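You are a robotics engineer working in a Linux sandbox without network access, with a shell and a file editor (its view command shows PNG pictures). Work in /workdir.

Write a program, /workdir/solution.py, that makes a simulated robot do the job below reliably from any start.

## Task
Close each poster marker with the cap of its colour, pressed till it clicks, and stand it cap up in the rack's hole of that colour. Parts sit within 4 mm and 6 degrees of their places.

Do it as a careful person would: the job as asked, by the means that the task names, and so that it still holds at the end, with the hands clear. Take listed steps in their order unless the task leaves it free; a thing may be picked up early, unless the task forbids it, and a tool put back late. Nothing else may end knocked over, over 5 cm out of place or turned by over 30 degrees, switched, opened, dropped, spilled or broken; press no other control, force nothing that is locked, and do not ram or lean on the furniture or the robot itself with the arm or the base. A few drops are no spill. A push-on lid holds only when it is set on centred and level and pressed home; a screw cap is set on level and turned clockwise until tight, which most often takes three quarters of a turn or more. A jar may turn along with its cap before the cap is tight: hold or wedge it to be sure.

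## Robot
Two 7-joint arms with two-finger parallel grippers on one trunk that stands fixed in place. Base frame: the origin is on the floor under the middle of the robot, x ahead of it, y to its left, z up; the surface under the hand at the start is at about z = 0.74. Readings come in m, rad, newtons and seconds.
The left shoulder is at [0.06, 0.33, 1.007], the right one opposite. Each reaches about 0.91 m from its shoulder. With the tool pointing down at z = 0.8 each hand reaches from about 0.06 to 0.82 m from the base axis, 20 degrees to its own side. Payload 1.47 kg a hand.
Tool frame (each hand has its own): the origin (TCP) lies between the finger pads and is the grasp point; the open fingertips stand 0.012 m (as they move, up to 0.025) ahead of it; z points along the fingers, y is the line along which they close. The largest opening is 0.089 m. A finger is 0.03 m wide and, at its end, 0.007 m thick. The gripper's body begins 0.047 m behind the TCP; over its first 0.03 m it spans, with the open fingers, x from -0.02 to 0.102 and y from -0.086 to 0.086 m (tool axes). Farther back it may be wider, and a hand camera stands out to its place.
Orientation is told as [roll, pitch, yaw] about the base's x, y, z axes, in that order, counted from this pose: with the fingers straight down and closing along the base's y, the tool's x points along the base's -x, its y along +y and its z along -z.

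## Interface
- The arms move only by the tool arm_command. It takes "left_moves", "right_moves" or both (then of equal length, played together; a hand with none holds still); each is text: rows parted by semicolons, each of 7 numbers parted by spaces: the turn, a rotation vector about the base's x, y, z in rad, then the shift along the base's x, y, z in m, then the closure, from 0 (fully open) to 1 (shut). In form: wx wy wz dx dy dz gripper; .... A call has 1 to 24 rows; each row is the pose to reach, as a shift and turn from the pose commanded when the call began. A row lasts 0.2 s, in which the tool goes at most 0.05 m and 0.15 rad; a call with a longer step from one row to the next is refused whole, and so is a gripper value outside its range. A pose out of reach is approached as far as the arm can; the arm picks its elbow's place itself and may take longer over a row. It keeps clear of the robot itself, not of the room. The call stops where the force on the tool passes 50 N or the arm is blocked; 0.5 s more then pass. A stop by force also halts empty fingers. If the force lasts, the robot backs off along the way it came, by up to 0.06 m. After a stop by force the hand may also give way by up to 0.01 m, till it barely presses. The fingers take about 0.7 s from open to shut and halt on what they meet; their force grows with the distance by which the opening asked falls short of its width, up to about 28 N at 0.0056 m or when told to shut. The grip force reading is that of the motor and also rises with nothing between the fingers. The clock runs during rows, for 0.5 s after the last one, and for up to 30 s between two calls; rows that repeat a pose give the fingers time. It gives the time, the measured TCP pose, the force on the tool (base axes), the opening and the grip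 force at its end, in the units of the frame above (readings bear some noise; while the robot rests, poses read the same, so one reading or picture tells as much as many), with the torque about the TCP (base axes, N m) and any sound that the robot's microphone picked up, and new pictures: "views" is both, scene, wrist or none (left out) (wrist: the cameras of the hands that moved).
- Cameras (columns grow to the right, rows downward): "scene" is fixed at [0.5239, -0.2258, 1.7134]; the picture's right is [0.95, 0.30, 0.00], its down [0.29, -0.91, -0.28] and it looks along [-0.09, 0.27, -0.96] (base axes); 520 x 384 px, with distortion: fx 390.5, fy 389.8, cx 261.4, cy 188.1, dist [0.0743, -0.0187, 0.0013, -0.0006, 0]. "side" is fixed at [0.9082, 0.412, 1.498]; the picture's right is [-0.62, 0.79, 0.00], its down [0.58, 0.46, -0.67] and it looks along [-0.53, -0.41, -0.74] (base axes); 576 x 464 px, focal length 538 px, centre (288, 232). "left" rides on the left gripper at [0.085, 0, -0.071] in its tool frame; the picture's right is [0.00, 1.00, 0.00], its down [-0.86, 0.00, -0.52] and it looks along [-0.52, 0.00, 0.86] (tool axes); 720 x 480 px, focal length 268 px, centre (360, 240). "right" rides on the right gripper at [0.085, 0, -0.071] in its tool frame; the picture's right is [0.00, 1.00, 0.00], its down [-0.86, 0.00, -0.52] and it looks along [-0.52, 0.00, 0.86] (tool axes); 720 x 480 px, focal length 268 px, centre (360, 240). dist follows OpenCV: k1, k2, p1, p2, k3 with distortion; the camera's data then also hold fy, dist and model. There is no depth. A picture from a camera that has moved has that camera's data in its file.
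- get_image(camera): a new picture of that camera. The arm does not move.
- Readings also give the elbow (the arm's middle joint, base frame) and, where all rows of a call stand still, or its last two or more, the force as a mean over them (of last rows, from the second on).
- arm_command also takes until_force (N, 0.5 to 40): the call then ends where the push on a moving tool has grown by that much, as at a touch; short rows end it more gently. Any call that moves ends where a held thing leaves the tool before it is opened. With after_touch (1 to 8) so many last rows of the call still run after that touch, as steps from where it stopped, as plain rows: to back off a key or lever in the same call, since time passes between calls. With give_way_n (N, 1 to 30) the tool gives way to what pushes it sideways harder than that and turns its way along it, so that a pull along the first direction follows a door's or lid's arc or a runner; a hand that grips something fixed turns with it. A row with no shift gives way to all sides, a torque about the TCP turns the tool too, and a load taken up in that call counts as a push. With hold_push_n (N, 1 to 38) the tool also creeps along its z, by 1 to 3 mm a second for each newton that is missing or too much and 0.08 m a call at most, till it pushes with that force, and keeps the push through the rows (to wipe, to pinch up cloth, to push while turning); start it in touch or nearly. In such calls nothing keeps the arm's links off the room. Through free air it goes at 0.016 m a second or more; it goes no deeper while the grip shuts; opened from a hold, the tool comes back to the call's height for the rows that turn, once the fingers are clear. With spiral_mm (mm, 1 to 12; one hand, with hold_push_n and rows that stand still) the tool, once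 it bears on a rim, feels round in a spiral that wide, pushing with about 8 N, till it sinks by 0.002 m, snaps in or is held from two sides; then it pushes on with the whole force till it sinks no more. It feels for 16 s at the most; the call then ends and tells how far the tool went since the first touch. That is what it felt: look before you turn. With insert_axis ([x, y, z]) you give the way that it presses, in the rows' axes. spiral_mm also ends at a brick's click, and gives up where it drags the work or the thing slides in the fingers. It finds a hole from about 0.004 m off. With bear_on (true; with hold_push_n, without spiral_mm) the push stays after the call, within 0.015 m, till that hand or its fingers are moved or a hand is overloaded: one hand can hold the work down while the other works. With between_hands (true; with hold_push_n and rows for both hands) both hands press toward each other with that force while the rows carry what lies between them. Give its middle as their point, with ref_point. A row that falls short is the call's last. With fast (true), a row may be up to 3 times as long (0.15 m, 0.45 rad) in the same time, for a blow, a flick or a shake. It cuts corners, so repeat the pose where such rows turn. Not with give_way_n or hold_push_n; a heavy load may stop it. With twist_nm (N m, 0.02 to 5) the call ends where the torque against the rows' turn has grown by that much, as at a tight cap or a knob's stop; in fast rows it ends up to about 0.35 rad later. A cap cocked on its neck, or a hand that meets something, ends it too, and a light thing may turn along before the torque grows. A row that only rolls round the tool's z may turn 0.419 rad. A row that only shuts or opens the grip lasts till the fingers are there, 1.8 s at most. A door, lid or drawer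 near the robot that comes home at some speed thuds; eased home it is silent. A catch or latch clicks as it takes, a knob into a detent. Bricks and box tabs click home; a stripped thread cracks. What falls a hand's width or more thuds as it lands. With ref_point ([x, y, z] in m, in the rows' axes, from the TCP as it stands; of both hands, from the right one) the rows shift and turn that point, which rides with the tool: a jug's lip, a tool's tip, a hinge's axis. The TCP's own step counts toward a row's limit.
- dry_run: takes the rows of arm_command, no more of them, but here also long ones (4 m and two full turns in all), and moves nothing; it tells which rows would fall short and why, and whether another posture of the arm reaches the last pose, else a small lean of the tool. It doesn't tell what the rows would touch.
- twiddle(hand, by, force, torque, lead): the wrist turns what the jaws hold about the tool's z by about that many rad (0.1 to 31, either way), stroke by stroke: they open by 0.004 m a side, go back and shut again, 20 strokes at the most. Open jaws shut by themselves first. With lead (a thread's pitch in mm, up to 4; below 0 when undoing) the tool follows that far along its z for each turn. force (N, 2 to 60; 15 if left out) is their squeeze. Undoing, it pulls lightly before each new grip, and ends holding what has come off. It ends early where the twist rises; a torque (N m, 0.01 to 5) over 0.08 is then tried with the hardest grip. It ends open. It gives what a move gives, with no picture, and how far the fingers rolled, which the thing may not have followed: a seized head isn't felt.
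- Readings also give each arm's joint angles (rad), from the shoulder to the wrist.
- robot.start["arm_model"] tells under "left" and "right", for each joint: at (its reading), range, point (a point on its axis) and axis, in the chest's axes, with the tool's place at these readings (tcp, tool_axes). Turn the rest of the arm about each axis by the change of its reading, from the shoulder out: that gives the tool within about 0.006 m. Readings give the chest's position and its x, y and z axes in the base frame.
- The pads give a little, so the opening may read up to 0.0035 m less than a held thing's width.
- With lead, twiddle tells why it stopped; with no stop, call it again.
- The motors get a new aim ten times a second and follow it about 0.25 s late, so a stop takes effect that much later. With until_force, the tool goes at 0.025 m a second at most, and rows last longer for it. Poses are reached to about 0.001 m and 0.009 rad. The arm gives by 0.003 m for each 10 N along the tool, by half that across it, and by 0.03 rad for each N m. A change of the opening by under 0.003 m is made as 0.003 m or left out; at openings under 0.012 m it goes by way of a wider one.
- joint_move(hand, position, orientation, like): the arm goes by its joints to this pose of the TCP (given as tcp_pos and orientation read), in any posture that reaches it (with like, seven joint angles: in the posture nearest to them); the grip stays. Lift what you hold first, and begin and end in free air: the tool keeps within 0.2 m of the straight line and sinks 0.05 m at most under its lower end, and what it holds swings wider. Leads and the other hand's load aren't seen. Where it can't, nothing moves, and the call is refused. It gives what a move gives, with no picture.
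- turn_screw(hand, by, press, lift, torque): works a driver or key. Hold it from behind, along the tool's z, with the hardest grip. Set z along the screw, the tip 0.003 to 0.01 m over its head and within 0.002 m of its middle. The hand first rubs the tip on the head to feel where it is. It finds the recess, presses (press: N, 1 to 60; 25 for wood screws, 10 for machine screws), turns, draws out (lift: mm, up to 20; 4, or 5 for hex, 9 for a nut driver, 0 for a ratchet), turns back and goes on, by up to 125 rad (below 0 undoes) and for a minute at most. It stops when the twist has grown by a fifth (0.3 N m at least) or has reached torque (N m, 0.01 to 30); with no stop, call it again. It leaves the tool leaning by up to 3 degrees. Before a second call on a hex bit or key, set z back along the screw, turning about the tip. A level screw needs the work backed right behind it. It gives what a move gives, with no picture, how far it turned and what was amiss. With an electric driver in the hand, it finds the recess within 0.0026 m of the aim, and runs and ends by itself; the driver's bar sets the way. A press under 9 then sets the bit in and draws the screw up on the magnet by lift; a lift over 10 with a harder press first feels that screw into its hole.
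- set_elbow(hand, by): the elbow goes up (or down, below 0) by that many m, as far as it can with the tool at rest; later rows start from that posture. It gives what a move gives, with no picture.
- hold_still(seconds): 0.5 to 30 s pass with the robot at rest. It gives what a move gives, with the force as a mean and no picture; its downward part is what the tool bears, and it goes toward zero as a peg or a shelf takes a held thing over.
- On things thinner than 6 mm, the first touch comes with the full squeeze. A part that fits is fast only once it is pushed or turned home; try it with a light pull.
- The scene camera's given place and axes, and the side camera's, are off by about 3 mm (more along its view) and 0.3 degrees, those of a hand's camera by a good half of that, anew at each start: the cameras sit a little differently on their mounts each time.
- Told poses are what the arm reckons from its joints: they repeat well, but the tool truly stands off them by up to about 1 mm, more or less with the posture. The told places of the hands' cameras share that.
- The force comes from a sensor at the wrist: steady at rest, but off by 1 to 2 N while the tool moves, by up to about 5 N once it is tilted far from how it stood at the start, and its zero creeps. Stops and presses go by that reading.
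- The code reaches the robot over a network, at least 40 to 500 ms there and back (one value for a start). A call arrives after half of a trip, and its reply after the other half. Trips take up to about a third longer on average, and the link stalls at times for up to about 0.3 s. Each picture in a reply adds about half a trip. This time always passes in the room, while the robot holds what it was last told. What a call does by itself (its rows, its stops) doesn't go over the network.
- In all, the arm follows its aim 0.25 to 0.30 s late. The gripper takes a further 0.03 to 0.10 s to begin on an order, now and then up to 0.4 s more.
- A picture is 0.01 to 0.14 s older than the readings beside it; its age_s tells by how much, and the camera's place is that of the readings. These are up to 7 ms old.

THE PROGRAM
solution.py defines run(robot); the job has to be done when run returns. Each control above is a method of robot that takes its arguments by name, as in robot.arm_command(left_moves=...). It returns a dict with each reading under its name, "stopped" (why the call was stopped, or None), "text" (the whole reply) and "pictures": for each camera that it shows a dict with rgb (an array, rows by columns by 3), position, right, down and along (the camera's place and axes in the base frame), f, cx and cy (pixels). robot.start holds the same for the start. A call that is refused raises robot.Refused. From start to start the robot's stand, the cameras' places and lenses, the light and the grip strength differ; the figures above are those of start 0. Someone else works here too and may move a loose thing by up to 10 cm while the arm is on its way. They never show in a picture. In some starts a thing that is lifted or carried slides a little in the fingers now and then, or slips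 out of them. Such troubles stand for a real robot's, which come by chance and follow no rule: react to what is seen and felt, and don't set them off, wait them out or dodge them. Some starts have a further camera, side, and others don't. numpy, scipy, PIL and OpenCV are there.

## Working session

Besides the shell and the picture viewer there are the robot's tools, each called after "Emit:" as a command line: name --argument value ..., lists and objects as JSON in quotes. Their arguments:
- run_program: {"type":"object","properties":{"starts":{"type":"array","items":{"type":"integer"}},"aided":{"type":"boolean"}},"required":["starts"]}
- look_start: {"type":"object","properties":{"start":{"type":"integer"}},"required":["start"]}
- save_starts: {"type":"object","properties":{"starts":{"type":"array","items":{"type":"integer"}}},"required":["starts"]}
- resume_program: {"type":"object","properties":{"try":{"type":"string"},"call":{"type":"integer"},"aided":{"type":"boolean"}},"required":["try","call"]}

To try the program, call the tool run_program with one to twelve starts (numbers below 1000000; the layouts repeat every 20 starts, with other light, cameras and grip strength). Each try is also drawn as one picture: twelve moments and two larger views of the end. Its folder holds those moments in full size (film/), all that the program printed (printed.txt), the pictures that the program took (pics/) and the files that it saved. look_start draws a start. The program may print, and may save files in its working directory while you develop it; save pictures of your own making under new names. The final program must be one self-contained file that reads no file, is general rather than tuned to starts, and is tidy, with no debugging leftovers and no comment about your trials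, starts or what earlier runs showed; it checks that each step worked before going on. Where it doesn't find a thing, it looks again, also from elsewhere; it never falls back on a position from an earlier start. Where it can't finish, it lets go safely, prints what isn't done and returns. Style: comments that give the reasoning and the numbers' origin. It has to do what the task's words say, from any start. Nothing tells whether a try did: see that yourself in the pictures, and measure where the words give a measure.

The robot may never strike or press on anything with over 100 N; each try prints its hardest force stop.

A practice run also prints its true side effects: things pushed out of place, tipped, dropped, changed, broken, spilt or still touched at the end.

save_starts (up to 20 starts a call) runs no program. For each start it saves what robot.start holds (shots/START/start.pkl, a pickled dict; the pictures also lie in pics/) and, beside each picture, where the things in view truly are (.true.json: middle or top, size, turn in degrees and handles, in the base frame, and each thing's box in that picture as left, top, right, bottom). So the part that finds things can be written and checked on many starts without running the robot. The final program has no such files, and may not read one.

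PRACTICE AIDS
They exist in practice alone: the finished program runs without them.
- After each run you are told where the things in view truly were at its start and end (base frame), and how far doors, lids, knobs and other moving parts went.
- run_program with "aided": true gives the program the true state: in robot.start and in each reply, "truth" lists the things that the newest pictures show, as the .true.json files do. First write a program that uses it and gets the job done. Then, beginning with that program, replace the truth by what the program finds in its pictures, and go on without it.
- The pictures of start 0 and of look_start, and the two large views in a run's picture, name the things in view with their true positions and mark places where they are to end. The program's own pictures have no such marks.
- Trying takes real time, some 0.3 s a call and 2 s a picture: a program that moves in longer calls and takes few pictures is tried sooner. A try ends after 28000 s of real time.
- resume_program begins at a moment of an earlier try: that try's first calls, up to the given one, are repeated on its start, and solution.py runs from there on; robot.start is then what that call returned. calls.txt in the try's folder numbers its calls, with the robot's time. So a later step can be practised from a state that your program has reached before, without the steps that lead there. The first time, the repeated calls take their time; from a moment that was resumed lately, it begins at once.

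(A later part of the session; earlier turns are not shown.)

```bash
cd /workdir; cat src/a_geometry.py
```

```text
"""Close each poster marker with its cap and stand it in the rack's hole of its colour.

One hand takes the marker across its barrel and sets it on the board, nib up. The other hand brings the cap; as each
hand's camera sees both parts, they are lined up by sight, and then pressed together till the click is heard. The marker
is then carried, or first passed to the other hand, in a grip from which the camera sees both its butt and the rack,
and is stood in its hole. Every part is looked at just before it is touched, and every step is checked; a part that was
moved or has dropped is looked for again. Loads are kept away from the table's edge, so that what drops stays in reach.

Lengths are in metres, angles in radians, forces in newtons; positions are in the base frame unless said otherwise.
"""
from collections import namedtuple

import cv2
import numpy as np
from scipy.optimize import linear_sum_assignment
from scipy.spatial.transform import Rotation

HANDS = ("left", "right")
COLOURS = ("red", "orange", "yellow", "green", "blue", "purple", "black")
UP = np.array([0.0, 0.0, 1.0])
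DEG = np.pi / 180

# The parts' sizes, measured in rectified pictures of the hand cameras. A profile lists the pieces of a round body as
# (from, to, radius at from, radius at to, is label), counted from the marker's butt or from the cap's mouth.
BARREL_R, SHOULDER, MARKER_L = 0.0080, 0.1047, 0.1283
CAP_R, CAP_L = 0.0090, 0.0340
LABEL = (0.0400, 0.0910)
BARREL = [(0.0, 0.001, 0.0072, BARREL_R, False), (0.001, LABEL[0], BARREL_R, BARREL_R, False),
          (LABEL[0], LABEL[1], 0.0082, 0.0082, True), (LABEL[1], SHOULDER, BARREL_R, BARREL_R, False)]
NIB = [(SHOULDER, 0.113, 0.0058, 0.0050, False), (0.113, 0.1205, 0.0050, 0.0031, False),
       (0.1205, 0.1265, 0.0022, 0.0020, False), (0.1265, MARKER_L, 0.0020, 0.0009, False)]
CAP = [(0.0, CAP_L - 0.001, CAP_R, CAP_R, False), (CAP_L - 0.001, CAP_L, CAP_R, CAP_R - 0.001, False)]
PROFILE = {"marker": np.array(BARREL + NIB, float), "cap": np.array(CAP, float),
           "closed": np.array(BARREL + [(a + SHOULDER, b + SHOULDER, *rest) for a, b, *rest in CAP], float)}

# The rack, in its own frame: the origin is the middle hole's mouth, x points from the colour dots to the holes.
HOLES, PITCH, HOLE_R, HOLE_DEPTH = 7, 0.038, 0.0097, 0.034
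DOT_X, DOT_R = -0.024, 0.0075
# Balls (x, y, z, radius) from a hole's mouth that take in its colour marks: the dot, and the patch on the rack's front.
COLOUR_MARKS = np.array([[DOT_X, 0, 0, 0.010], [-0.037, -0.007, -0.021, 0.012], [-0.037, 0.007, -0.021, 0.012]])
RACK_MIDDLE, RACK_HALF = np.array([-0.007, 0.0, -0.023]), np.array([0.030, 0.140, 0.023])
TABLE_Z = 0.74        # given as "about"; the true heights come from the rack's fit and from touch
BOARD_RISE = 0.009    # the work board's face above the table

FULL_OPENING = 0.089
CAMERA = np.array([0.085, 0.0, -0.071])     # a hand camera in its tool's frame


class Trouble(Exception):
    """A step did not work out; the job looks again and goes on from what it then finds."""


# ---------------------------------------------------------------------------------------------------------- geometry

def unit(v):
    v = np.asarray(v, float)
    return v / np.maximum(np.linalg.norm(v, axis=-1, keepdims=True), 1e-12)


def dot(a, b):
    return np.sum(a * b, axis=-1)


def across(v, axis):
    """The part of v at right angles to a unit axis."""
    return v - axis * dot(v, axis)[..., None]


def turn(rotvec):
    return Rotation.from_rotvec(rotvec).as_matrix()


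def turn_between(R_from, R_to):
    """Rotation vector, in base axes, that takes one orientation to another."""
    return Rotation.from_matrix(R_to @ np.swapaxes(R_from, -1, -2)).as_rotvec()


def swing(a, b):
    """Rotation vector of the shortest turn that takes direction a to direction b."""
    c = np.cross(a, b)
    return unit(c) * np.arctan2(np.linalg.norm(c), a @ b)


def frame(first, second):
    """Right-handed axes (as columns): the first along `first`, the second as near `second` as can be."""
    first, second = np.broadcast_arrays(unit(first), np.asarray(second, float))
    second = unit(across(second, first))
    return np.stack([first, second, np.cross(first, second)], axis=-1)


def level(azimuth):
    azimuth = np.asarray(azimuth, float)
    return np.stack([np.cos(azimuth), np.sin(azimuth), 0 * azimuth], axis=-1)


def rising(azimuth, slope):
    return level(azimuth) * np.cos(slope)[:, None] + UP * np.sin(slope)[:, None]


def around(axis, angles):
    """Unit vectors at right angles to an axis, at the given angles round it."""
    F = frame(axis, np.where(np.abs(axis[..., 2:]) < 0.9, UP, level(0.0)))
    angles = np.asarray(angles, float)[..., None]
    return F[..., 1] * np.cos(angles) + F[..., 2] * np.sin(angles)


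def apply(R, v):
    return (R @ np.asarray(v, float)[..., None])[..., 0]


FINGERS_DOWN = np.diag([-1.0, 1.0, -1.0])   # the tool's axes at roll = pitch = yaw = 0


def from_angles(angles):
    return Rotation.from_euler("xyz", angles).as_matrix() @ FINGERS_DOWN


def to_angles(R):
    """Roll, pitch and yaw. The roll is solved last, which stays exact where the tool is level (pitch 90 degrees)."""
    M = R @ FINGERS_DOWN
    yaw, pitch = np.arctan2(M[1, 0], M[0, 0]), np.arctan2(-M[2, 0], np.hypot(M[0, 0], M[1, 0]))
    rest = Rotation.from_euler("xyz", [0.0, pitch, yaw]).as_matrix().T @ M
    return [float(np.arctan2(rest[2, 1], rest[1, 1])), float(pitch), float(yaw)]


class Rod:
    """The place of a round part: a point (the marker's butt, the cap's mouth) and the axis from there on."""

    def __init__(self, base, axis):
        self.base, self.axis = np.asarray(base, float), unit(axis)

    def at(self, s):
        return self.base + self.axis * s

    def carried(self, p, R):
        """From a tool's frame into the base frame."""
        return Rod(p + apply(R, self.base), apply(R, self.axis))

    def seen_from(self, p, R):
        """From the base frame into a tool's frame."""
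        return Rod(R.T @ (self.base - p), R.T @ self.axis)

    def slid(self, s):
        return Rod(self.at(s), self.axis)

    def reversed(self, length):
        return Rod(self.at(length), -self.axis)


def grip_of(s, ahead, angle):
    """A rod in the tool's frame, whose point s lies `ahead` of the TCP. At angle 0 its axis points back into the
    gripper, at +90 degrees to the camera's side, at -90 degrees away from it."""
    axis = np.array([np.sin(angle), 0.0, -np.cos(angle)])
    return Rod(np.array([0.0, 0.0, ahead]) - axis * s, axis)


def tool_for(grip, rod, closing):
    """The tool pose(s) that put a gripped rod on `rod`, with the fingers closing along `closing`."""
    R = frame(rod.axis, closing) @ frame(grip.axis, [0.0, 1.0, 0.0]).T
    return rod.base - apply(R, grip.base), R


# --------------------------------------------------------------------------------------------------- the robot's shape

def finger_joint(opening):
    """Where a finger hangs on its 55 mm parallel links, (y, z) in the tool frame. With the tip 61 mm further on, this
    gives the stated 12 mm (open) to 25 mm (shut) of fingertip ahead of the TCP."""
    y = opening / 2 + 0.026
    return y, -0.091 + np.sqrt(0.055 ** 2 - (y - 0.035) ** 2)


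def fingertip(opening):
    return finger_joint(opening)[1] + 0.061


def hand_balls(opening):
    """The hand as balls (x, y, z, radius) in the tool frame: from the stated sizes and from pictures of it."""
    y, z = finger_joint(opening)
    pad, tip = opening / 2, fingertip(opening)
    half = []
    for k in range(6):
        r = 0.0035 + 0.0007 * k
        half += [(x * (0.015 - r), pad + r, tip - 0.0035 - 0.0075 * k, r) for x in (-1, -0.33, 0.33, 1)]
    for x in (-0.007, 0.007):
        half += [(x, pad + 0.014, z + 0.012, 0.010), (x, y, z, 0.010), (x, y - 0.014, z + 0.004, 0.010),
                 (x, 0.6 * y + 0.019, z - 0.016, 0.012), (x, 0.3 * y + 0.033, z - 0.032, 0.014)]
    half += [(0, 0.033, -0.067, 0.022), (0, 0.011, -0.067, 0.022), (0, 0.025, -0.090, 0.029)]
    middle = [(0, 0, -0.095, 0.034), (0, 0, -0.120, 0.042), (0, 0, -0.150, 0.043), (0, 0, -0.185, 0.046),
              (0, 0, -0.220, 0.050), (0.050, 0, -0.108, 0.012), (0.068, 0, -0.098, 0.012), (0.092, 0, -0.083, 0.027)]
    half = np.array(half)
    return np.vstack([half, half * [1, -1, 1, 1], middle])


def rod_balls(kind, rod):
    length = PROFILE[kind][-1, 1]
    s = np.linspace(0.007, length - 0.007, int(length / 0.009))[:, None]
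    return np.c_[rod.at(s), np.full(len(s), CAP_R)]


def placed(balls, p, R):
    """Balls of the tool frame at one or many tool poses."""
    centres = p[..., None, :] + balls[:, :3] @ np.swapaxes(R, -1, -2)
    return np.concatenate([centres, np.broadcast_to(balls[:, 3:], centres.shape[:-1] + (1,))], axis=-1)


def ball_gap(a, b):
    """The least gap between two sets of balls, for each of many poses."""
    A, B = a[..., :3], b[..., :3]
    square = dot(A, A)[..., :, None] + dot(B, B)[..., None, :] - 2 * A @ np.swapaxes(B, -1, -2)
    gap = np.sqrt(np.maximum(square, 0)) - a[..., :, None, 3] - b[..., None, :, 3]
    return gap.min(axis=(-1, -2))


class Arm:
    """Kinematics of one arm, from robot.start["arm_model"], for many postures at once."""
    # A posture with the elbow up and the wrist bent; joint 1 is counted toward the middle on both arms.
    EASY = np.array([0.45, 0.35, -0.15, 1.9, 0.0, 0.8, 0.0])

    def __init__(self, model, chest, chest_axes):
        self.zero, self.range = np.array(model["at"]), np.array(model["range"])
        self.points = chest + np.array(model["point"]) @ chest_axes
        self.axes = unit(np.array(model["axis"]) @ chest_axes)
        self.tcp = chest + np.array(model["tcp"]) @ chest_axes
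        self.tool = Rotation.from_matrix((np.array(model["tool_axes"]) @ chest_axes).T).as_matrix()
        self.shoulder = self.points[0]
        self.skew = np.array([np.cross(np.eye(3), a) for a in self.axes])

    def forward(self, Q):
        """TCP, tool axes, and each joint's point and axis."""
        change = Q - self.zero
        R, t = np.broadcast_to(np.eye(3), (len(Q), 3, 3)), np.zeros((len(Q), 3))
        points, axes = np.empty((len(Q), 7, 3)), np.empty((len(Q), 7, 3))
        for j, K in enumerate(self.skew):
            points[:, j], axes[:, j] = R @ self.points[j] + t, R @ self.axes[j]
            a = change[:, j, None, None]
            R = R @ (np.eye(3) + np.sin(a) * K + (1 - np.cos(a)) * (K @ K))
            t = points[:, j] - R @ self.points[j]
        return R @ self.tcp + t, R @ self.tool, points, axes

    def links(self, points):
        """The upper arm, forearm and wrist as balls; their radii are taken generously from the pictures."""
        shoulder, elbow, wrist = points[:, 0], points[:, 3], points[:, 5]
        chain = [(0.5 * (shoulder + elbow), 0.08), (elbow, 0.08), (wrist, 0.06)]
        chain += [(elbow + f * (wrist - elbow), 0.075 - 0.015 * f) for f in (0.25, 0.5, 0.75)]
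        return np.stack([np.c_[c, np.full(len(c), r)] for c, r in chain], axis=1)

    def strain(self, Q):
        """How awkward postures are: near a joint's end, elbow low or stretched, wrist straight (ill conditioned)."""
        room = np.minimum(Q - self.range[:, 0], self.range[:, 1] - Q)
        return (np.sum(8 * np.maximum(0.45 - room, 0) ** 2, axis=1) + 0.6 * (Q[:, 2] - self.EASY[2]) ** 2
                + 0.1 * (Q[:, 0] - self.EASY[0]) ** 2 + 0.04 * Q[:, 4] ** 2
                + 4 * np.maximum(0.4 - np.abs(Q[:, 5]), 0) ** 2 + 2 * np.maximum(0.9 - Q[:, 3], 0) ** 2)

    def inverse(self, p, R, Q, relax=False, steps=14):
        """Damped least squares from the postures Q. With relax, the spare joint is used to lessen the strain."""
        Q = np.array(Q, float)
        for step in range(steps + 1):
            at, axes_now, points, axes = self.forward(Q)
            error = np.c_[p - at, 0.3 * turn_between(axes_now, R)]
            if step == steps:
                room = np.minimum(Q - self.range[:, 0], self.range[:, 1] - Q).min(axis=1)
                return Q, (np.linalg.norm(error, axis=1) < 0.001) & (room > 0.07)
            Jt = np.concatenate([np.cross(axes, at[:, None] - points), 0.3 * axes], axis=2)
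            J = np.swapaxes(Jt, 1, 2)
            pull = np.zeros_like(Q)
            if relax and step < steps - 4:
                slope = np.stack([self.strain(Q + 0.01 * e) - self.strain(Q - 0.01 * e) for e in np.eye(7)], axis=1)
                pull = np.clip(-0.15 * slope / 0.02, -0.2, 0.2)
            move = pull + apply(Jt @ np.linalg.inv(J @ Jt + 1e-4 * np.eye(6)), error - apply(J, pull))
            Q += move * np.minimum(1, 0.5 / np.abs(move).max(axis=1, initial=1e-9))[:, None]
            if relax:
                Q[:, 6] = (Q[:, 6] + np.pi) % (2 * np.pi) - np.pi
            Q[:, :6] = np.clip(Q[:, :6], self.range[:6, 0], self.range[:6, 1])

    def postures(self, p, R):
        """The easiest posture for each of many tool poses, and its strain (infinite where there is none)."""
        seeds = np.repeat(self.EASY[None], 3, axis=0)
        seeds[:, 4] = (0.0, 1.5, -1.5)
        Q, P, RR = np.tile(seeds, (len(p), 1)), np.repeat(p, 3, axis=0), np.repeat(R, 3, axis=0)
        _, axes_now, _, axes = self.forward(Q)
        x_now, x_asked, spin = axes_now[:, :, 0], RR[:, :, 0], axes[:, 6]
        Q[:, 6] += np.arctan2(dot(np.cross(x_now, x_asked), spin), dot(x_now, x_asked))
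        Q, solved = self.inverse(P, RR, Q, relax=True, steps=24)
        strain = np.where(solved, self.strain(Q), np.inf).reshape(-1, 3)
        best = strain.argmin(axis=1)
        return Q.reshape(-1, 3, 7)[np.arange(len(p)), best], strain.min(axis=1)
```

```bash
cd /workdir; cat src/b_motion.py
```

```text
# ------------------------------------------------------------------------------------------- what is known of the bench

class Part:
    """A marker, a cap or a closed marker. Its rod is None while it is in a hand or its place is unknown."""

    def __init__(self, colour, kind):
        self.colour, self.kind = colour, kind
        self.length = PROFILE[kind][-1, 1]
        self.radius = BARREL_R if kind == "marker" else CAP_R
        self.rod = None
        self.sure = False                   # its rod was seen from more than one side
        self.astray = False                 # it is held, but neither camera finds it in the fingers
        self.fast = self.racked = False     # the cap has clicked; the marker stands in its hole

    def __str__(self):
        return f"{self.colour} {'closed marker' if self.kind == 'closed' else self.kind}"


class Bench:
    def __init__(self):
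        self.parts = {(colour, kind): Part(colour, kind) for colour in COLOURS for kind in ("marker", "cap")}
        self.rack = None                      # (origin, axes)
        self.order = None                     # the holes' colours, along the rack's y
        self.chocks = None                    # balls round the markers' first places, where low blocks stay behind
        self.floor = TABLE_Z + BOARD_RISE     # height of the board's face
        self.middle = np.array([0.6, 0.0, self.floor])     # where the hands meet; at first the middle of their reach

    def set_rack(self, origin, axes):
        """The hands meet 0.11 m in front of the rack, which leaves their bodies room beside the markers in it."""
        self.rack, self.middle = (origin, axes), np.r_[origin[0] - 0.11, origin[1], self.floor]
        for part in self.parts.values():
            if part.racked:
                part.rod = self.seat(part.colour)

    def mouth(self, colour):
        return self.rack[0] + self.rack[1][:, 1] * PITCH * (self.order.index(colour) - HOLES // 2)

    def seat(self, colour):
        return Rod(self.mouth(colour) - HOLE_DEPTH * UP, UP)

    def peril(self, p):
        """How much too near the table's edge a load is at these places; the floor is out of reach. That edge is just
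        beyond the board's, which is 0.14 m before the middle. A marker that slips needs 0.09 m to topple in (its
        length from the grip, and a little), and any part bounces the further the higher it was held."""
        return np.maximum(self.middle[0] - 0.14 + 0.09 + 0.3 * (p[..., 2] - self.floor) - p[..., 0], 0)

    def height(self, balls):
        """How far a set of balls is above the board, for each of many poses."""
        return (balls[..., 2] - balls[..., 3]).min(axis=-1) - self.floor

    def gap(self, balls, but=None):
        """The least gap from a set of balls to the rack and the parts, for each of many poses."""
        gap = np.ones(balls.shape[:-2])
        if self.rack:
            outside = np.abs((balls[..., :3] - self.rack[0]) @ self.rack[1] - RACK_MIDDLE) - RACK_HALF
            gap = (np.linalg.norm(np.maximum(outside, 0), axis=-1) - balls[..., 3]).min(axis=-1)
        things = [rod_balls(part.kind, part.rod) for part in self.parts.values() if part.rod and part is not but]
        return np.minimum(gap, ball_gap(balls, np.vstack(things))) if things else gap


# -------------------------------------------------------------------------------------------------------------- moving

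class Hand:
    """One arm and its gripper: the newest readings, and the part it holds with that part's rod in the tool frame."""

    def __init__(self, name, start):
        self.name, self.side, self.other = name, 1 if name == "left" else -1, None
        self.arm = Arm(start["arm_model"][name], np.array(start["chest position"]), np.array(start["chest axes"]))
        self.load = self.grip = None
        self.read(start)
        self.closure = float(np.clip(1 - self.opening / FULL_OPENING, 0, 1))

    def read(self, reply):
        self.p, self.R = np.array(reply[f"{self.name}_tcp_pos"]), from_angles(reply[f"{self.name}_orientation"])
        self.q, self.force = np.array(reply[f"{self.name}_joint angles"]), np.array(reply[f"{self.name}_ft_force"])
        self.opening = reply[f"{self.name}_opening"]

    @property
    def rod(self):
        return self.grip.carried(self.p, self.R)

    @property
    def held_at(self):
        """How far along its load the hand holds it."""
        return (np.array([0.0, 0.0, 0.018]) - self.grip.base) @ self.grip.axis

    def is_near(self, p, R):
        """Whether a pose is so near that a straight move there needs no check."""
        return np.linalg.norm(p - self.p) < 0.025 and np.linalg.norm(turn_between(self.R, R)) < 0.4

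    def shape(self, opening=None, loaded=True):
        """The hand and its load as balls. They swell by 5 % of their distance behind the TCP, since a small error in
        the tool's direction or in this model counts for more back there."""
        balls = hand_balls(self.opening if opening is None else opening)
        balls[:, 3] += 0.05 * np.maximum(-balls[:, 2] - 0.01, 0)
        return np.vstack([balls, rod_balls(self.load.kind, self.grip)]) if self.load and loaded else balls

    def whole(self, Q, shape):
        """Hand and arm as balls in the base frame, at each of the postures Q."""
        p, R, points, _ = self.arm.forward(np.atleast_2d(Q))
        return np.concatenate([placed(shape, p, R), self.arm.links(points)], axis=1)

    def effort(self, Q):
        """A small cost for the way to postures Q; the last joint, which only rolls the hand, counts less."""
        return 0.12 * np.linalg.norm((Q - self.q) * [1, 1, 1, 1, 0.7, 0.7, 0.4], axis=-1)


class Body:
    """Moves the arms without touching what the bench is known to hold."""
    # Gaps kept on free paths. That to the board clears a standing cap, wherever someone may have put it. That to known
    # things allows for joint_move, which ends up to 0.08 rad off the posture asked and so strays on the way; it also
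    # wants a few centimetres between the arms. From a tight end of a path, each gap has to grow at the rate below it.
    MARGINS = np.array([0.06, 0.025, 0.05])
    WIDENING = np.array([0.5, 0.25, 0.25])

    def __init__(self, robot, bench):
        self.robot, self.bench = robot, bench
        self.hands = left, right = [Hand(name, robot.start) for name in HANDS]
        left.other, right.other = right, left
        self.random = np.random.default_rng(0)
        self.clicked = False

    def call(self, control, **arguments):
        """Every move goes through here, so that no click and no lost part is missed."""
        reply = getattr(self.robot, control)(**arguments)
        self.clicked |= any(word in str(reply.get("heard")) for word in ("snap", "click"))
        for hand in self.hands:
            hand.read(reply)
        lost = [hand for hand in self.hands if hand.load and hand.opening < 0.003]
        if lost:
            names = " and the ".join(str(hand.load) for hand in lost)
            for hand in lost:
                part, rod, hand.load, hand.grip = hand.load, hand.rod, None, None
                if part is not hand.other.load:     # it is looked for, and kept off, straight below
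                    fall = self.bench.height(rod_balls(part.kind, rod))
                    part.rod, part.sure = Rod(rod.base - fall * UP, rod.axis), False
            raise Trouble(f"the {names} slipped out of the fingers")
        return reply

    def play(self, rows, **options):
        texts = {f"{hand.name}_moves": "; ".join(" ".join(f"{v:.5f}" for v in (*row, hand.closure)) for row in steps)
                 for hand, steps in rows.items()}
        return self.call("arm_command", **texts, **options)

    def glide(self, hand, p, R=None, touch=None):
        """A straight move at 0.1 m/s at most. With touch (N) it ends where that force is met, and tells if it was."""
        change = np.r_[turn_between(hand.R, hand.R if R is None else R), p - hand.p]
        count = int(np.clip(np.ceil(max(np.linalg.norm(change[:3]) / 0.1, np.linalg.norm(change[3:]) / 0.02)), 1, 23))
        rows = change * np.minimum(np.arange(1, count + 2) / count, 1)[:, None]
        stopped = self.play({hand: rows}, **({"until_force": touch} if touch else {}))["stopped"]
        if stopped and touch:
            return True
        if stopped or np.linalg.norm(hand.p - p) > 0.006:
            raise Trouble(f"the {hand.name} arm fell short: {stopped or 'out of reach'}")
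        return False

    def back_off(self, hand, distance):
        self.glide(hand, hand.p - hand.R[:, 2] * distance)

    def open(self, hand, opening):
        hand.load = hand.grip = None
        if abs(hand.opening - opening) > 0.002 or hand.closure == 1:
            hand.closure = 1 - opening / FULL_OPENING
            self.play({hand: np.zeros((1, 6))})

    def shut(self, hand):
        hand.closure = 1.0
        self.play({hand: np.zeros((2, 6))})

    def room(self, hand, Q):
        """The least gaps to the board, the things on it and the other arm (three columns) at each of the postures Q."""
        balls, other = hand.whole(Q, hand.shape()), hand.other.whole(hand.other.q, hand.other.shape())
        return np.c_[self.bench.height(balls), self.bench.gap(balls), ball_gap(balls, other)]

    def route(self, hand, goal, thorough):
        """Postures that lead to `goal` on straight lines in joint space: directly, by rising or drawing back first,
        or by way of a random posture. Near its two ends a path may be as tight as those ends are. A thorough search
        tries more detours, and then narrower margins."""
        ends, count = np.array([hand.q, goal]), 200 if thorough else 20
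        end_room, (end_p, end_R, _, _) = self.room(hand, ends), hand.arm.forward(ends)
        vias = ends[0] + self.random.uniform(-0.1, 1.1, (count, 1)) * (goal - ends[0])
        vias += self.random.normal(0, 1, (count, 7)) * self.random.uniform(0.05, 0.45, (count, 1))
        vias = np.clip(vias, hand.arm.range[:, 0] + 0.15, hand.arm.range[:, 1] - 0.15)
        vias = vias[np.argsort(np.linalg.norm(vias[:, None] - ends, axis=2).sum(axis=1) + hand.arm.strain(vias))]
        paths = [ends]
        for shift in (0.05 * UP, -0.06 * end_R[:, :, 2], 0.12 * UP, 0.08 * (UP - end_R[:, :, 2])):
            (first, last), solved = hand.arm.inverse(end_p + shift, end_R, ends)
            paths += [path for path, fine in (([ends[0], first, goal], solved[0]), ([ends[0], last, goal], solved[1]),
                                              ([ends[0], first, last, goal], solved.all())) if fine]
        paths += [[ends[0], via, goal] for via in vias]
        ways = []
        for path in paths if end_room[1].min() > 0 else ():
            Q = np.vstack([np.linspace(a, b, 4 + int(np.abs(b - a).max() / 0.08)) for a, b in zip(path, path[1:])])
            ways.append((path, Q, hand.arm.forward(Q)[0]))
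        if hand.load:     # ways that swing it out toward the table's edge come last, in steps of 2 cm
            ways.sort(key=lambda way: int((self.bench.peril(way[2]).max() - self.bench.peril(end_p).max()) / 0.02))
        for share in (1.0, 0.3) if thorough else (1.0,):
            for path, Q, p in ways:
                from_ends = np.linalg.norm(p[:, None] - end_p, axis=2)[:, :, None]
                needed = np.minimum(share * self.MARGINS, (end_room + share * self.WIDENING * from_ends).min(axis=1))
                needed -= 0.002
                if np.all(self.room(hand, Q[::4]) > needed[::4]) and np.all(self.room(hand, Q) > needed):
                    return path
        return None

    def try_travel(self, hand, goal, shoo=True):
        """Go to a posture through free air, if there is a way. With shoo, the other arm makes way if it has to: first
        a little, then far; and where this one shuts it in, both draw back."""
        for k, in_the_way in enumerate(([hand.other], [hand.other], [hand, hand.other, hand]) if shoo else ()):
            if self.room(hand, goal)[0, 2] > self.MARGINS[2] and self.follow(hand, self.route(hand, goal, k == 2)):
                return True
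            for either in in_the_way:
                self.stand_by(either, degree=k)
        return self.follow(hand, self.route(hand, goal, True))

    def travel(self, hand, goal, shoo=True):
        if not self.try_travel(hand, goal, shoo):
            raise Trouble(f"no free way for the {hand.name} arm")

    def follow(self, hand, path):
        if path is None:
            return False
        for a, b in zip(path, path[1:]):
            # Long swings are split, the more so near things, so that the arm keeps to the path that was checked.
            near = self.room(hand, np.linspace(a, b, 9))[:, 1].min() < 0.05
            longest = np.abs((b - a) * [1, 1, 1, 1, 1, 1, 0.6]).max()
            for q in np.linspace(a, b, 2 + int(longest / (0.6 if near else 1.1)))[1:]:
                self.swing_to(hand, q)
        return True

    def swing_to(self, hand, q):
        """One straight leg in joint space. joint_move won't pass as near the other arm as rows will, so where it
        refuses, the tool is led along the same path by rows."""
        Q = np.linspace(hand.q, q, 2 + int(np.abs(q - hand.q).sum() / 0.06))[1:]
        p, R = hand.arm.forward(Q)[:2]
        try:
            stopped = self.call("joint_move", hand=hand.name, position=p[-1].tolist(), orientation=to_angles(R[-1]),
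                                like=q.tolist())["stopped"]
        except self.robot.Refused:
            for k in range(0, len(Q), 24):
                rows = np.c_[turn_between(hand.R, R[k:k + 24]), p[k:k + 24] - hand.p]
                if stopped := self.play({hand: rows})["stopped"]:
                    break
        if stopped or np.linalg.norm(hand.p - p[-1]) > 0.01:
            raise Trouble(f"the {hand.name} arm fell short: {stopped or 'out of reach'}")

    def stand_by(self, hand, degree=0):
        """Wait on the arm's own side, fingers down: over the board or, at a higher degree, far off and high. A load is
        kept low and over the table up to the last degree, which is 2."""
        if hand.load and degree < 2:
            place = self.bench.middle + [-0.01, (0.24 + 0.12 * degree) * hand.side, 0.085 + hand.shape()[:, 2].max()]
        elif degree == 0:
            place = self.bench.middle + [-0.03, 0.24 * hand.side, 0.22]
        else:
            place = np.array([0.42, 0.36 * hand.side, 1.05])
        R = turn(UP * np.arange(0, 360, 30)[:, None] * DEG) @ FINGERS_DOWN
        cost, Q = self.rate(hand, [(np.tile(place, (len(R), 1)), R)], hand.shape())
        cost[self.room(hand, Q).min(axis=1) < 0.01] = np.inf
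        if np.isfinite(cost.min()) and np.linalg.norm(hand.p - place) > 0.02:
            self.follow(hand, self.route(hand, Q[cost.argmin()], True))

    def rise(self, hand, height):
        """Go straight up to a height over the board, if the arm can, once the other one has made way."""
        self.stand_by(hand.other)
        p = np.maximum(hand.p, [*hand.p[:2], self.bench.floor + height])
        Q, solved = hand.arm.inverse(p[None], hand.R[None], hand.q[None])
        if solved[0] and self.room(hand, np.linspace(hand.q, Q[0], 5)[1:]).min() > 0:
            self.glide(hand, p)

    def rate(self, hand, stations, shape, but=None, sink=0.0):
        """The cost of each of many ways to do a step, and the posture to begin it in. A way is a row of tool poses
        (stations) that are joined by straight moves: the pose of the work comes first, the one to begin at last.
        Where the board is meant to be touched, it is taken to lie lower by `sink`."""
        balls = [placed(shape, p, R) for p, R in stations]
        aside = np.min([self.bench.gap(at_station, but) for at_station in balls], axis=0)
        gap = np.minimum(aside, np.min([self.bench.height(at_station) for at_station in balls], axis=0) + sink)
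        cost, postures = np.full(len(gap), np.inf), np.tile(hand.q, (len(gap), 1))
        # Fingers that point upward or back at the robot only lead to contorted postures.
        pointing = stations[0][1][:, :, 2]
        free = np.flatnonzero((gap > 0) & (pointing[:, 2] < 0.2) & (pointing[:, 0] > -0.75))
        if len(free):
            Q, strain = hand.arm.postures(stations[0][0][free], stations[0][1][free])
            for p, R in stations[1:]:
                Q, solved = hand.arm.inverse(p[free], R[free], Q, steps=6)
                strain = np.where(solved, np.maximum(strain, hand.arm.strain(Q)), np.inf)
            links = hand.arm.links(hand.arm.forward(Q)[2])
            strain[np.minimum(self.bench.gap(links), self.bench.height(links)) < 0.01] = np.inf
            tightness = 100 * np.maximum(0.006 - gap, 0) + 15 * np.maximum(0.02 - aside, 0)
            cost[free], postures[free] = strain + hand.effort(Q) + tightness[free], Q
        if hand.load:
            cost += 12 * self.bench.peril(stations[0][0])
        return cost, postures
```

```bash
cd /workdir; sed -n 1,310p src/d_job.py
```

```text
# ------------------------------------------------------------------------------------------------------------- the job

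def lying_grip(s, degrees):
    """A grip on a lying rod: the fingers' lowest corner comes 6.5 mm under its axis, just short of the board."""
    angle = degrees * DEG
    return grip_of(s, 0.025 - (0.0065 - 0.015 * abs(np.cos(angle))) / abs(np.sin(angle)), angle)


def cap_grip(degrees):
    """A grip on a cap from its closed end. Some 10 mm at the mouth stay free, for the cameras to see."""
    return grip_of(0.010 + 0.005 * abs(np.sin(degrees * DEG)), 0.025, degrees * DEG)


# Grips, each with a cost that says how much less it is liked. A marker is held near its middle, with the camera on
# the nib's side; held at other angles than these, it can't be set on the board with room left for the other hand.
# Grips of negative angle let the tool lean back over the rack, which lengthens the arm's reach.
BARREL_GRIPS = [(lying_grip(s, angle), 15 * abs(s - 0.055) + (abs(angle - 90) / 25) ** 3)
                for s in (0.045, 0.055, 0.070) for angle in (75, 90, 105)]
CAP_GRIPS = ([(cap_grip(angle), max(0.025 * angle, -0.003 * angle)) for angle in (30, 15, 0, -15, -25, -35)]
             + [(lying_grip(0.023, angle), 0.01 * (90 + angle)) for angle in (-90, -75, -60)])
STANDING_GRIPS = [(cap_grip(angle).slid(-SHOULDER), 0.003 * abs(angle)) for angle in (-20, -35, -50, -62)]
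# Grips for a part that lies awkwardly and only has to be got up.
ANY_GRIPS = {kind: [(lying_grip(s, angle), 0.3 + 10 * abs(s - places[0]))
                    for s in places for angle in (60, 90, 120, -60, -90, -120)]
             for kind, places in (("cap", [0.017]), ("marker", [0.055, 0.012, 0.030, 0.075, 0.092]),
                                  ("closed", [0.055, 0.012, 0.030, 0.075, 0.128]))}
FINGERTIPS = [(grip_of(SHOULDER + CAP_L, 0.025, 0.0), 0.0)]     # the shut fingers' ends on top of the cap

TOUCH = 4.0           # N; the force reading is off by 1 to 2 N while the tool moves
PASSING = 0.034       # opening in a hand-over: 8 mm of play on each side of the cap
RELEASE = 0.027       # opening in the rack, where the next cap stands 29 mm from the fingers' middle
TRIES = 4             # failures after which a colour gives the others their turn; it has three such turns

Plan = namedtuple("Plan", "cost posture p R grip opening")


class Job:
    def __init__(self, robot):
        self.bench = Bench()
        self.body = Body(robot, self.bench)
        self.eyes = Eyes(self.body, self.bench)
        self.hands, self.parts = self.body.hands, self.bench.parts
        self.failures = dict.fromkeys(COLOURS, 0)
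        self.colour = COLOURS[0]     # the one being worked on

    def cheapest(self, cost):
        """The index of the least cost. After failures chance has a say, so that the same way isn't tried for ever."""
        doubt = 0.08 * max(self.failures[self.colour] - 1, 0)
        return int(np.argmin(cost + self.body.random.uniform(0, doubt, len(cost))))

    def holders(self, part):
        """The hands that hold a part, the one nearer to the butt first."""
        return sorted((hand for hand in self.hands if hand.load is part), key=lambda hand: hand.held_at)

    def look_with_both(self):
        self.eyes.measure_held([self.eyes.look(hand) for hand in self.hands])
        for hand in self.hands:
            if hand.load:
                hand.load.sure = True

    # ---- picking up and laying down

    def plan_pick(self, hand, part, grips):
        closings = around(part.rod.axis, np.arange(0, 360, 15) * DEG)
        closings = closings[np.abs(closings[:, 2]) < 0.1]     # level, or one finger would meet the board first
        p, R = (np.concatenate(x) for x in zip(*(tool_for(grip, part.rod, closings) for grip, _ in grips)))
        which = np.repeat(np.arange(len(grips)), len(closings))
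        stations = [(p, R), (p + 0.06 * UP, R), (p - 0.03 * R[:, :, 2], R), (p - 0.07 * R[:, :, 2], R)]
        sink = 0.004 + max(self.bench.floor + part.radius - part.rod.at(part.length / 2)[2], 0)
        plans = []
        for opening, dislike in ((0.042, 0.0), (0.027, 0.3)):
            cost, Q = self.body.rate(hand, stations, hand.shape(opening, loaded=False), part, sink)
            cost += dislike + np.array([penalty for _, penalty in grips])[which]
            i = self.cheapest(cost)
            plans.append(Plan(cost[i], Q[i], p[i], R[i], grips[which[i]][0], opening))
        return min(plans, key=lambda plan: plan.cost)

    def pick(self, hand, part, grips):
        """Hover over the part, look at it, and take it. If it is not where it was, the hand follows it."""
        body = self.body
        for looks in range(5):
            looked = looks > 0 and part.sure
            self.eyes.find([part])
            plan = self.plan_pick(hand, part, grips)
            if not np.isfinite(plan.cost):
                raise Trouble(f"the {hand.name} hand can't get at the {part}")
            body.open(hand, plan.opening)
            if looked and hand.is_near(plan.p - 0.07 * plan.R[:, 2], plan.R):
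                break
            body.travel(hand, plan.posture)
            self.eyes.update(self.eyes.look(hand), part)
        else:
            raise Trouble(f"the place of the {part} doesn't settle")

        # A lying part is held low, so there the fingers feel for the board; beside a standing one they touch nothing.
        inward, lying = plan.R[:, 2], abs(part.rod.axis[2]) < 0.5
        body.glide(hand, plan.p - 0.035 * inward, plan.R)
        touched = body.glide(hand, plan.p + (0.006 if lying else 0.0) * inward, touch=TOUCH)
        short = (plan.p - hand.p) @ inward
        if touched:
            body.back_off(hand, 0.003)
        if short < 0.005:
            body.shut(hand)
        part.sure = False
        if short >= 0.005 or abs(hand.opening - 2 * part.radius) > 0.0045:
            felt = "met something" if short >= 0.005 else f"shut to {hand.opening * 1000:.0f} mm"
            body.open(hand, plan.opening)
            body.back_off(hand, 0.07)
            raise Trouble(f"the fingers {felt} at the {part}")
        hand.load, hand.grip, part.rod, part.astray = part, plan.grip, None, False
        body.glide(hand, hand.p + 0.06 * UP)
        if self.bench.peril(hand.p) > 0.04:     # no place to wait with a load
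            body.stand_by(hand)

    def drag_clear(self, part):
        """Where no hand gets its fingers round a lying part, the shut fingertips are set on it and draw it to where it
        is freer. Along its axis it follows them; sideways it rolls, so it goes half as far and may not leave their
        30 mm of width."""
        body, rod, random, count = self.body, part.rod, self.body.random, 500
        if abs(rod.axis[2]) > 0.9:
            raise Trouble(f"no hand can get at the standing {part}")
        side = unit(np.cross(UP, rod.axis))
        begin, end = random.uniform(-0.012, 0.012, (2, count, 1))     # the fingertips' middle, from the part's
        along = random.uniform(-0.06, 0.06, (count, 1)) * random.integers(0, 2, (count, 1))
        facing = side * random.choice([-1, 1], (count, 1))
        R = frame(facing, np.cross(facing, UP))
        p = rod.at(random.uniform(0.3, 0.7, (count, 1)) * part.length) + begin * side + (part.radius + 0.025) * UP
        shift, way = (along * rod.axis + times * (end - begin) * side for times in (1, 2))
        gaps = self.bench.gap(placed(rod_balls(part.kind, rod), shift, np.eye(3))[:, :, None], but=part)
        freedom = np.minimum(gaps, 0.04).mean(axis=1) + np.minimum(gaps.min(axis=1), 0.0)
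        stations = [(p, R), (p + way, R), (p + 0.05 * UP, R)]
        rated = [body.rate(hand, stations, hand.shape(0.0), part) for hand in self.hands]
        cost = np.concatenate([cost - 150 * freedom for cost, _ in rated])
        k, i = divmod(self.cheapest(cost), count)
        if not np.isfinite(cost.min()):
            raise Trouble(f"no hand can get at the {part}")
        hand = self.hands[k]
        body.shut(hand)
        body.travel(hand, rated[k][1][i])
        body.glide(hand, p[i] + 0.012 * UP, R[i])
        part.sure = False
        body.glide(hand, p[i] - 0.005 * UP, touch=TOUCH)
        if hand.p[2] < p[i, 2] + 0.005:     # the first rows stand still while the push builds up
            rows = np.outer(np.maximum(np.arange(-5, 19), 0) / 18, np.r_[0, 0, 0, way[i]])
            body.play({hand: rows}, hold_push_n=TOUCH)
        body.glide(hand, hand.p + 0.06 * UP)

    def get_up(self, part, grips):
        """Pick a part up with the hand that does it best; `grips` has a list for each hand."""
        for _ in range(4):
            self.eyes.find([part])
            if part.racked:
                return
            costs = {hand: self.plan_pick(hand, part, grips[hand]).cost for hand in self.hands}
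            hand = min(costs, key=costs.get)
            if np.isfinite(costs[hand]):
                return self.pick(hand, part, grips[hand])
            # Neighbours nearer than an open finger needs are better done first than pushed about.
            gaps = [ball_gap(rod_balls(part.kind, part.rod), rod_balls(other.kind, other.rod))
                    for other in self.eyes.loose_parts() if other.rod and other.colour != part.colour]
            if min(gaps, default=1.0) < 0.02 and self.failures[self.colour] < TRIES:
                self.failures[self.colour] = TRIES - 1
                raise Trouble(f"the {part} has to wait till its neighbours are gone")
            self.drag_clear(part)
        raise Trouble(f"the {part} doesn't come clear")

    def lay_down(self, hand):
        """Lay the held part on a free spot of the board that both hands can reach. A marker that is astray may stick
        out further than is thought, by most of its length, so it is carried that much higher and lowered by touch."""
        body, part, random, count = self.body, hand.load, self.body.random, 600
        doubt = 0.09 * part.astray
        if doubt:
            body.rise(hand, 0.09 + doubt)
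        spots = self.bench.middle + np.c_[random.uniform(-0.09, 0.03, count), random.uniform(-0.25, 0.25, count),
                                          np.zeros(count)]
        # Where the grip lets the part neither lie flat nor stand, its lower end is set on the board, and it tips over.
        slope = random.choice([0, 0, 0, 0, -20, 20, -40, 40, -55, 55, 90 * (part.kind == "cap")], (count, 1)) * DEG
        heading = random.uniform(0, 2 * np.pi, count)
        axis = level(heading) * np.cos(slope) + UP * np.sin(slope)
        height = 0.006 + part.radius * np.cos(slope) + part.length / 2 * np.abs(np.sin(slope))
        rods = Rod(spots + UP * height - axis * part.length / 2, axis)
        p, R = tool_for(hand.grip, rods, level(heading + random.choice([-0.5, 0.5], count) * np.pi))
        stations = [(p, R), (p - 0.06 * R[:, :, 2], R), (p + (0.06 + doubt) * UP, R)]
        cost, Q = body.rate(hand, stations, hand.shape(PASSING), sink=0.002)
        balls = placed(rod_balls(part.kind, hand.grip), p, R)
        around_it = np.minimum(self.bench.gap(balls), ball_gap(balls, self.bench.chocks))
        cost += 3 * (np.abs(slope[:, 0]) % (90 * DEG)) + 40 * np.maximum(0.03 - around_it, 0)
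        cost += 3 * np.abs(spots[:, 1] - self.bench.middle[1])
        i = self.cheapest(cost)
        if not np.isfinite(cost[i]):
            raise Trouble(f"no free spot for the {part}")
        body.travel(hand, Q[i])
        body.glide(hand, p[i] + (0.015 + doubt) * UP, R[i])
        if body.glide(hand, p[i] - 0.012 * UP, touch=TOUCH):
            body.glide(hand, hand.p + 0.002 * UP)
        part.rod, part.sure = hand.rod, False
        self.let_go(hand)

    def fetch(self, marker, cap):
        """Get the marker into one hand and the cap into the other; returns the two hands in that order."""
        def cap_grips(hand):
            # A grip on the cap from which the marker can later be stood saves a hand-over.
            return [(grip, penalty + min(self.plan_stand(hand, grip.slid(-SHOULDER)).cost, 0.4))
                    for grip, penalty in CAP_GRIPS]

        def cost(hand, part, grips):
            if hand.load or self.holders(part):
                return 0.0 if hand.load is part else np.inf
            return self.plan_pick(hand, part, grips).cost

        for _ in range(3):
            self.eyes.find([marker, cap])
            steps = [[(hand, marker, BARREL_GRIPS), (hand.other, cap, cap_grips(hand.other))] for hand in self.hands]
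            costs = np.array([[cost(*step) for step in pair] for pair in steps])
            # Arms that reach across each other have to take turns.
            marker_y, cap_y = (part.rod.base[1] if part.rod else self.holders(part)[0].p[1] for part in (marker, cap))
            best = (costs.sum(axis=1) + [hand.side * (marker_y - cap_y) < 0 for hand in self.hands]).argmin()
            if np.isfinite(costs[best].sum()):
                # The hand that is nearer to the middle goes first, which clears the way for the other.
                for hand, part, grips in sorted(steps[best], key=lambda step: abs(step[0].p[1] - self.bench.middle[1])):
                    if not hand.load:
                        self.pick(hand, part, grips)
                return steps[best][0][0], steps[best][1][0]
            # A part lies awkwardly, or both lie where only one hand reaches: lay one of them down anew.
            if not any(hand.load for hand in self.hands):
                part = cap if np.isinf(costs[:, 1]).sum() >= np.isinf(costs[:, 0]).sum() else marker
                self.get_up(part, dict.fromkeys(self.hands, ANY_GRIPS[part.kind] + CAP_GRIPS * (part is cap)))
            self.lay_down(next(hand for hand in self.hands if hand.load))
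        raise Trouble(f"the {marker} and its cap can't be taken one in each hand")

    # ---- the two hands together

    def bring_together(self, holder, second, grips, to_press):
        """Carry the holder's marker to where the second hand can reach it with one of these grips, and set that hand
        ready. For a press the marker is set on the board, nib up, and the hand waits beyond the nib: the board then
        bears a force that would make the marker slide in the fingers. Else the hand waits drawn back."""
        body, random, count, rolls = self.body, self.body.random, 140, 12
        # Steeper than 62 degrees, the butt needs a friction of only 0.5 to stay where it is on the board.
        slope = random.uniform(62 if to_press else 0, 82, (count, 1)) * DEG
        axis = level(random.normal(90 * second.side, 45, count) * DEG) * np.cos(slope) + UP * np.sin(slope)
        span = 0.09 + 0.03 * min(self.failures[self.colour], 3)
        base = self.bench.middle + random.uniform([-span - 0.01, -span, 0.004], [0.04, span, 0.004], (count, 3))
        if not to_press:
            base += random.uniform(0.12, 0.17, (count, 1)) * UP - SHOULDER * axis * [0.5, 0.5, 1]
        closing = around(axis, random.uniform(0, 2 * np.pi, count))
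        may_stay = holder.rod.axis[2] > 0.85 and holder.rod.base[2] < self.bench.floor + 0.008
        if may_stay:
            base[0], axis[0], closing[0] = holder.rod.base, holder.rod.axis, holder.R[:, 1]
        rods = Rod(np.repeat(base, rolls, axis=0), np.repeat(axis, rolls, axis=0))
        spin = rods.axis * np.tile(np.arange(rolls) * 2 * np.pi / rolls, count)[:, None]
        closing = apply(turn(spin), np.repeat(closing, rolls, axis=0))

        def rate(hand, grip, shape, begin):
            p, R = tool_for(grip, rods, closing)
            back = p - 0.06 * R[:, :, 2]
            stations = [(p, R), (back, R), (back if begin is None else p + begin, R)]
            cost, Q = body.rate(hand, stations, shape, sink=0.005)
            cost += 3 * np.maximum(hand.side * R[:, 1, 2], 0)     # a hand that comes from the far side crosses the arms
            sight = unit(across(p + apply(R, CAMERA) - rods.base, rods.axis)).reshape(count, rolls, 3)
            return cost.reshape(count, rolls), sight, Q, stations

        hand_shape = holder.shape(PASSING, loaded=False)
        held_shape = np.vstack([hand_shape, rod_balls("closed", holder.grip)])
        cost, sight, Q, stations = rate(holder, holder.grip, held_shape, 0.025 * UP * to_press)
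        if may_stay:
            cost[0, 0], Q[0] = -0.5, holder.q
        options = []
        for grip, penalty in grips:
            cost2, sight2, Q2, stations2 = rate(second, grip, hand_shape, 0.05 * rods.axis if to_press else None)
            # Each camera is blind to depth, so they should look at the marker from sides that are at right angles.
            total = cost[:, :, None] + cost2[:, None, :] + penalty + 1.5 * (sight @ np.swapaxes(sight2, 1, 2)) ** 2
            # Whether the hands keep clear of each other depends only on their rolls; the arms are checked below.
            one = placed(held_shape, *(x[:rolls, None] for x in stations[0]))
            two = np.concatenate([placed(hand_shape, p[:rolls], R[:rolls]) for p, R in stations2], axis=1)
            total[:, ball_gap(one, two) < 0.004] = np.inf
            options += [(total[n, i, j], n * rolls + i, n * rolls + j, grip, Q2, stations2)
                        for n, i, j in np.argwhere(total < 5)]
        for _, i, j, grip, Q2, stations2 in sorted(options, key=lambda option: option[0])[:1500]:
            p, R = stations[0][0][i], stations[0][1][i]
            one = np.vstack([placed(held_shape, p, R), holder.whole(Q[i], hand_shape)[0, len(hand_shape):]])
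            two = np.vstack([placed(hand_shape, p[j], R[j]) for p, R in stations2] + [*second.whole(Q2[j], hand_shape)])
            if ball_gap(one, two) > 0.004:
                break
        else:
            raise Trouble(f"no place where both hands can reach the {holder.load}")
        if not (may_stay and i == 0):
            body.travel(holder, Q[i])
            if to_press and not body.glide(holder, p - 0.015 * UP, R, touch=TOUCH):
                body.glide(holder, p + 0.025 * UP)
                self.eyes.measure_held([self.eyes.look(holder)])
                raise Trouble(f"the {holder.load} didn't meet the board")
        body.travel(second, Q2[j], shoo=False)
        return grip

    def put_cap_on(self, holder, capper):
        """Line the cap up with the nib by sight and slide it on till it rests on the marker's neck."""
        body = self.body
        self.bring_together(holder, capper, [(capper.grip.slid(-SHOULDER), 0.0)], to_press=True)
        on_the_nib = 0
        for _ in range(8):
            self.look_with_both()
            marker, cap = holder.rod, capper.rod
            aim = marker.at(MARKER_L + 0.007)     # near enough for the holder's camera to see the cap's mouth
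            p, R = tool_for(capper.grip, Rod(aim, marker.axis), capper.R[:, 1])
            tilt = np.linalg.norm(swing(cap.axis, marker.axis))
            if tilt > 20 * DEG or np.linalg.norm(across(aim - cap.base, marker.axis)) > 0.02:
                raise Trouble(f"the {holder.load} or its cap has shifted in the fingers")
            body.glide(capper, p, R)
```

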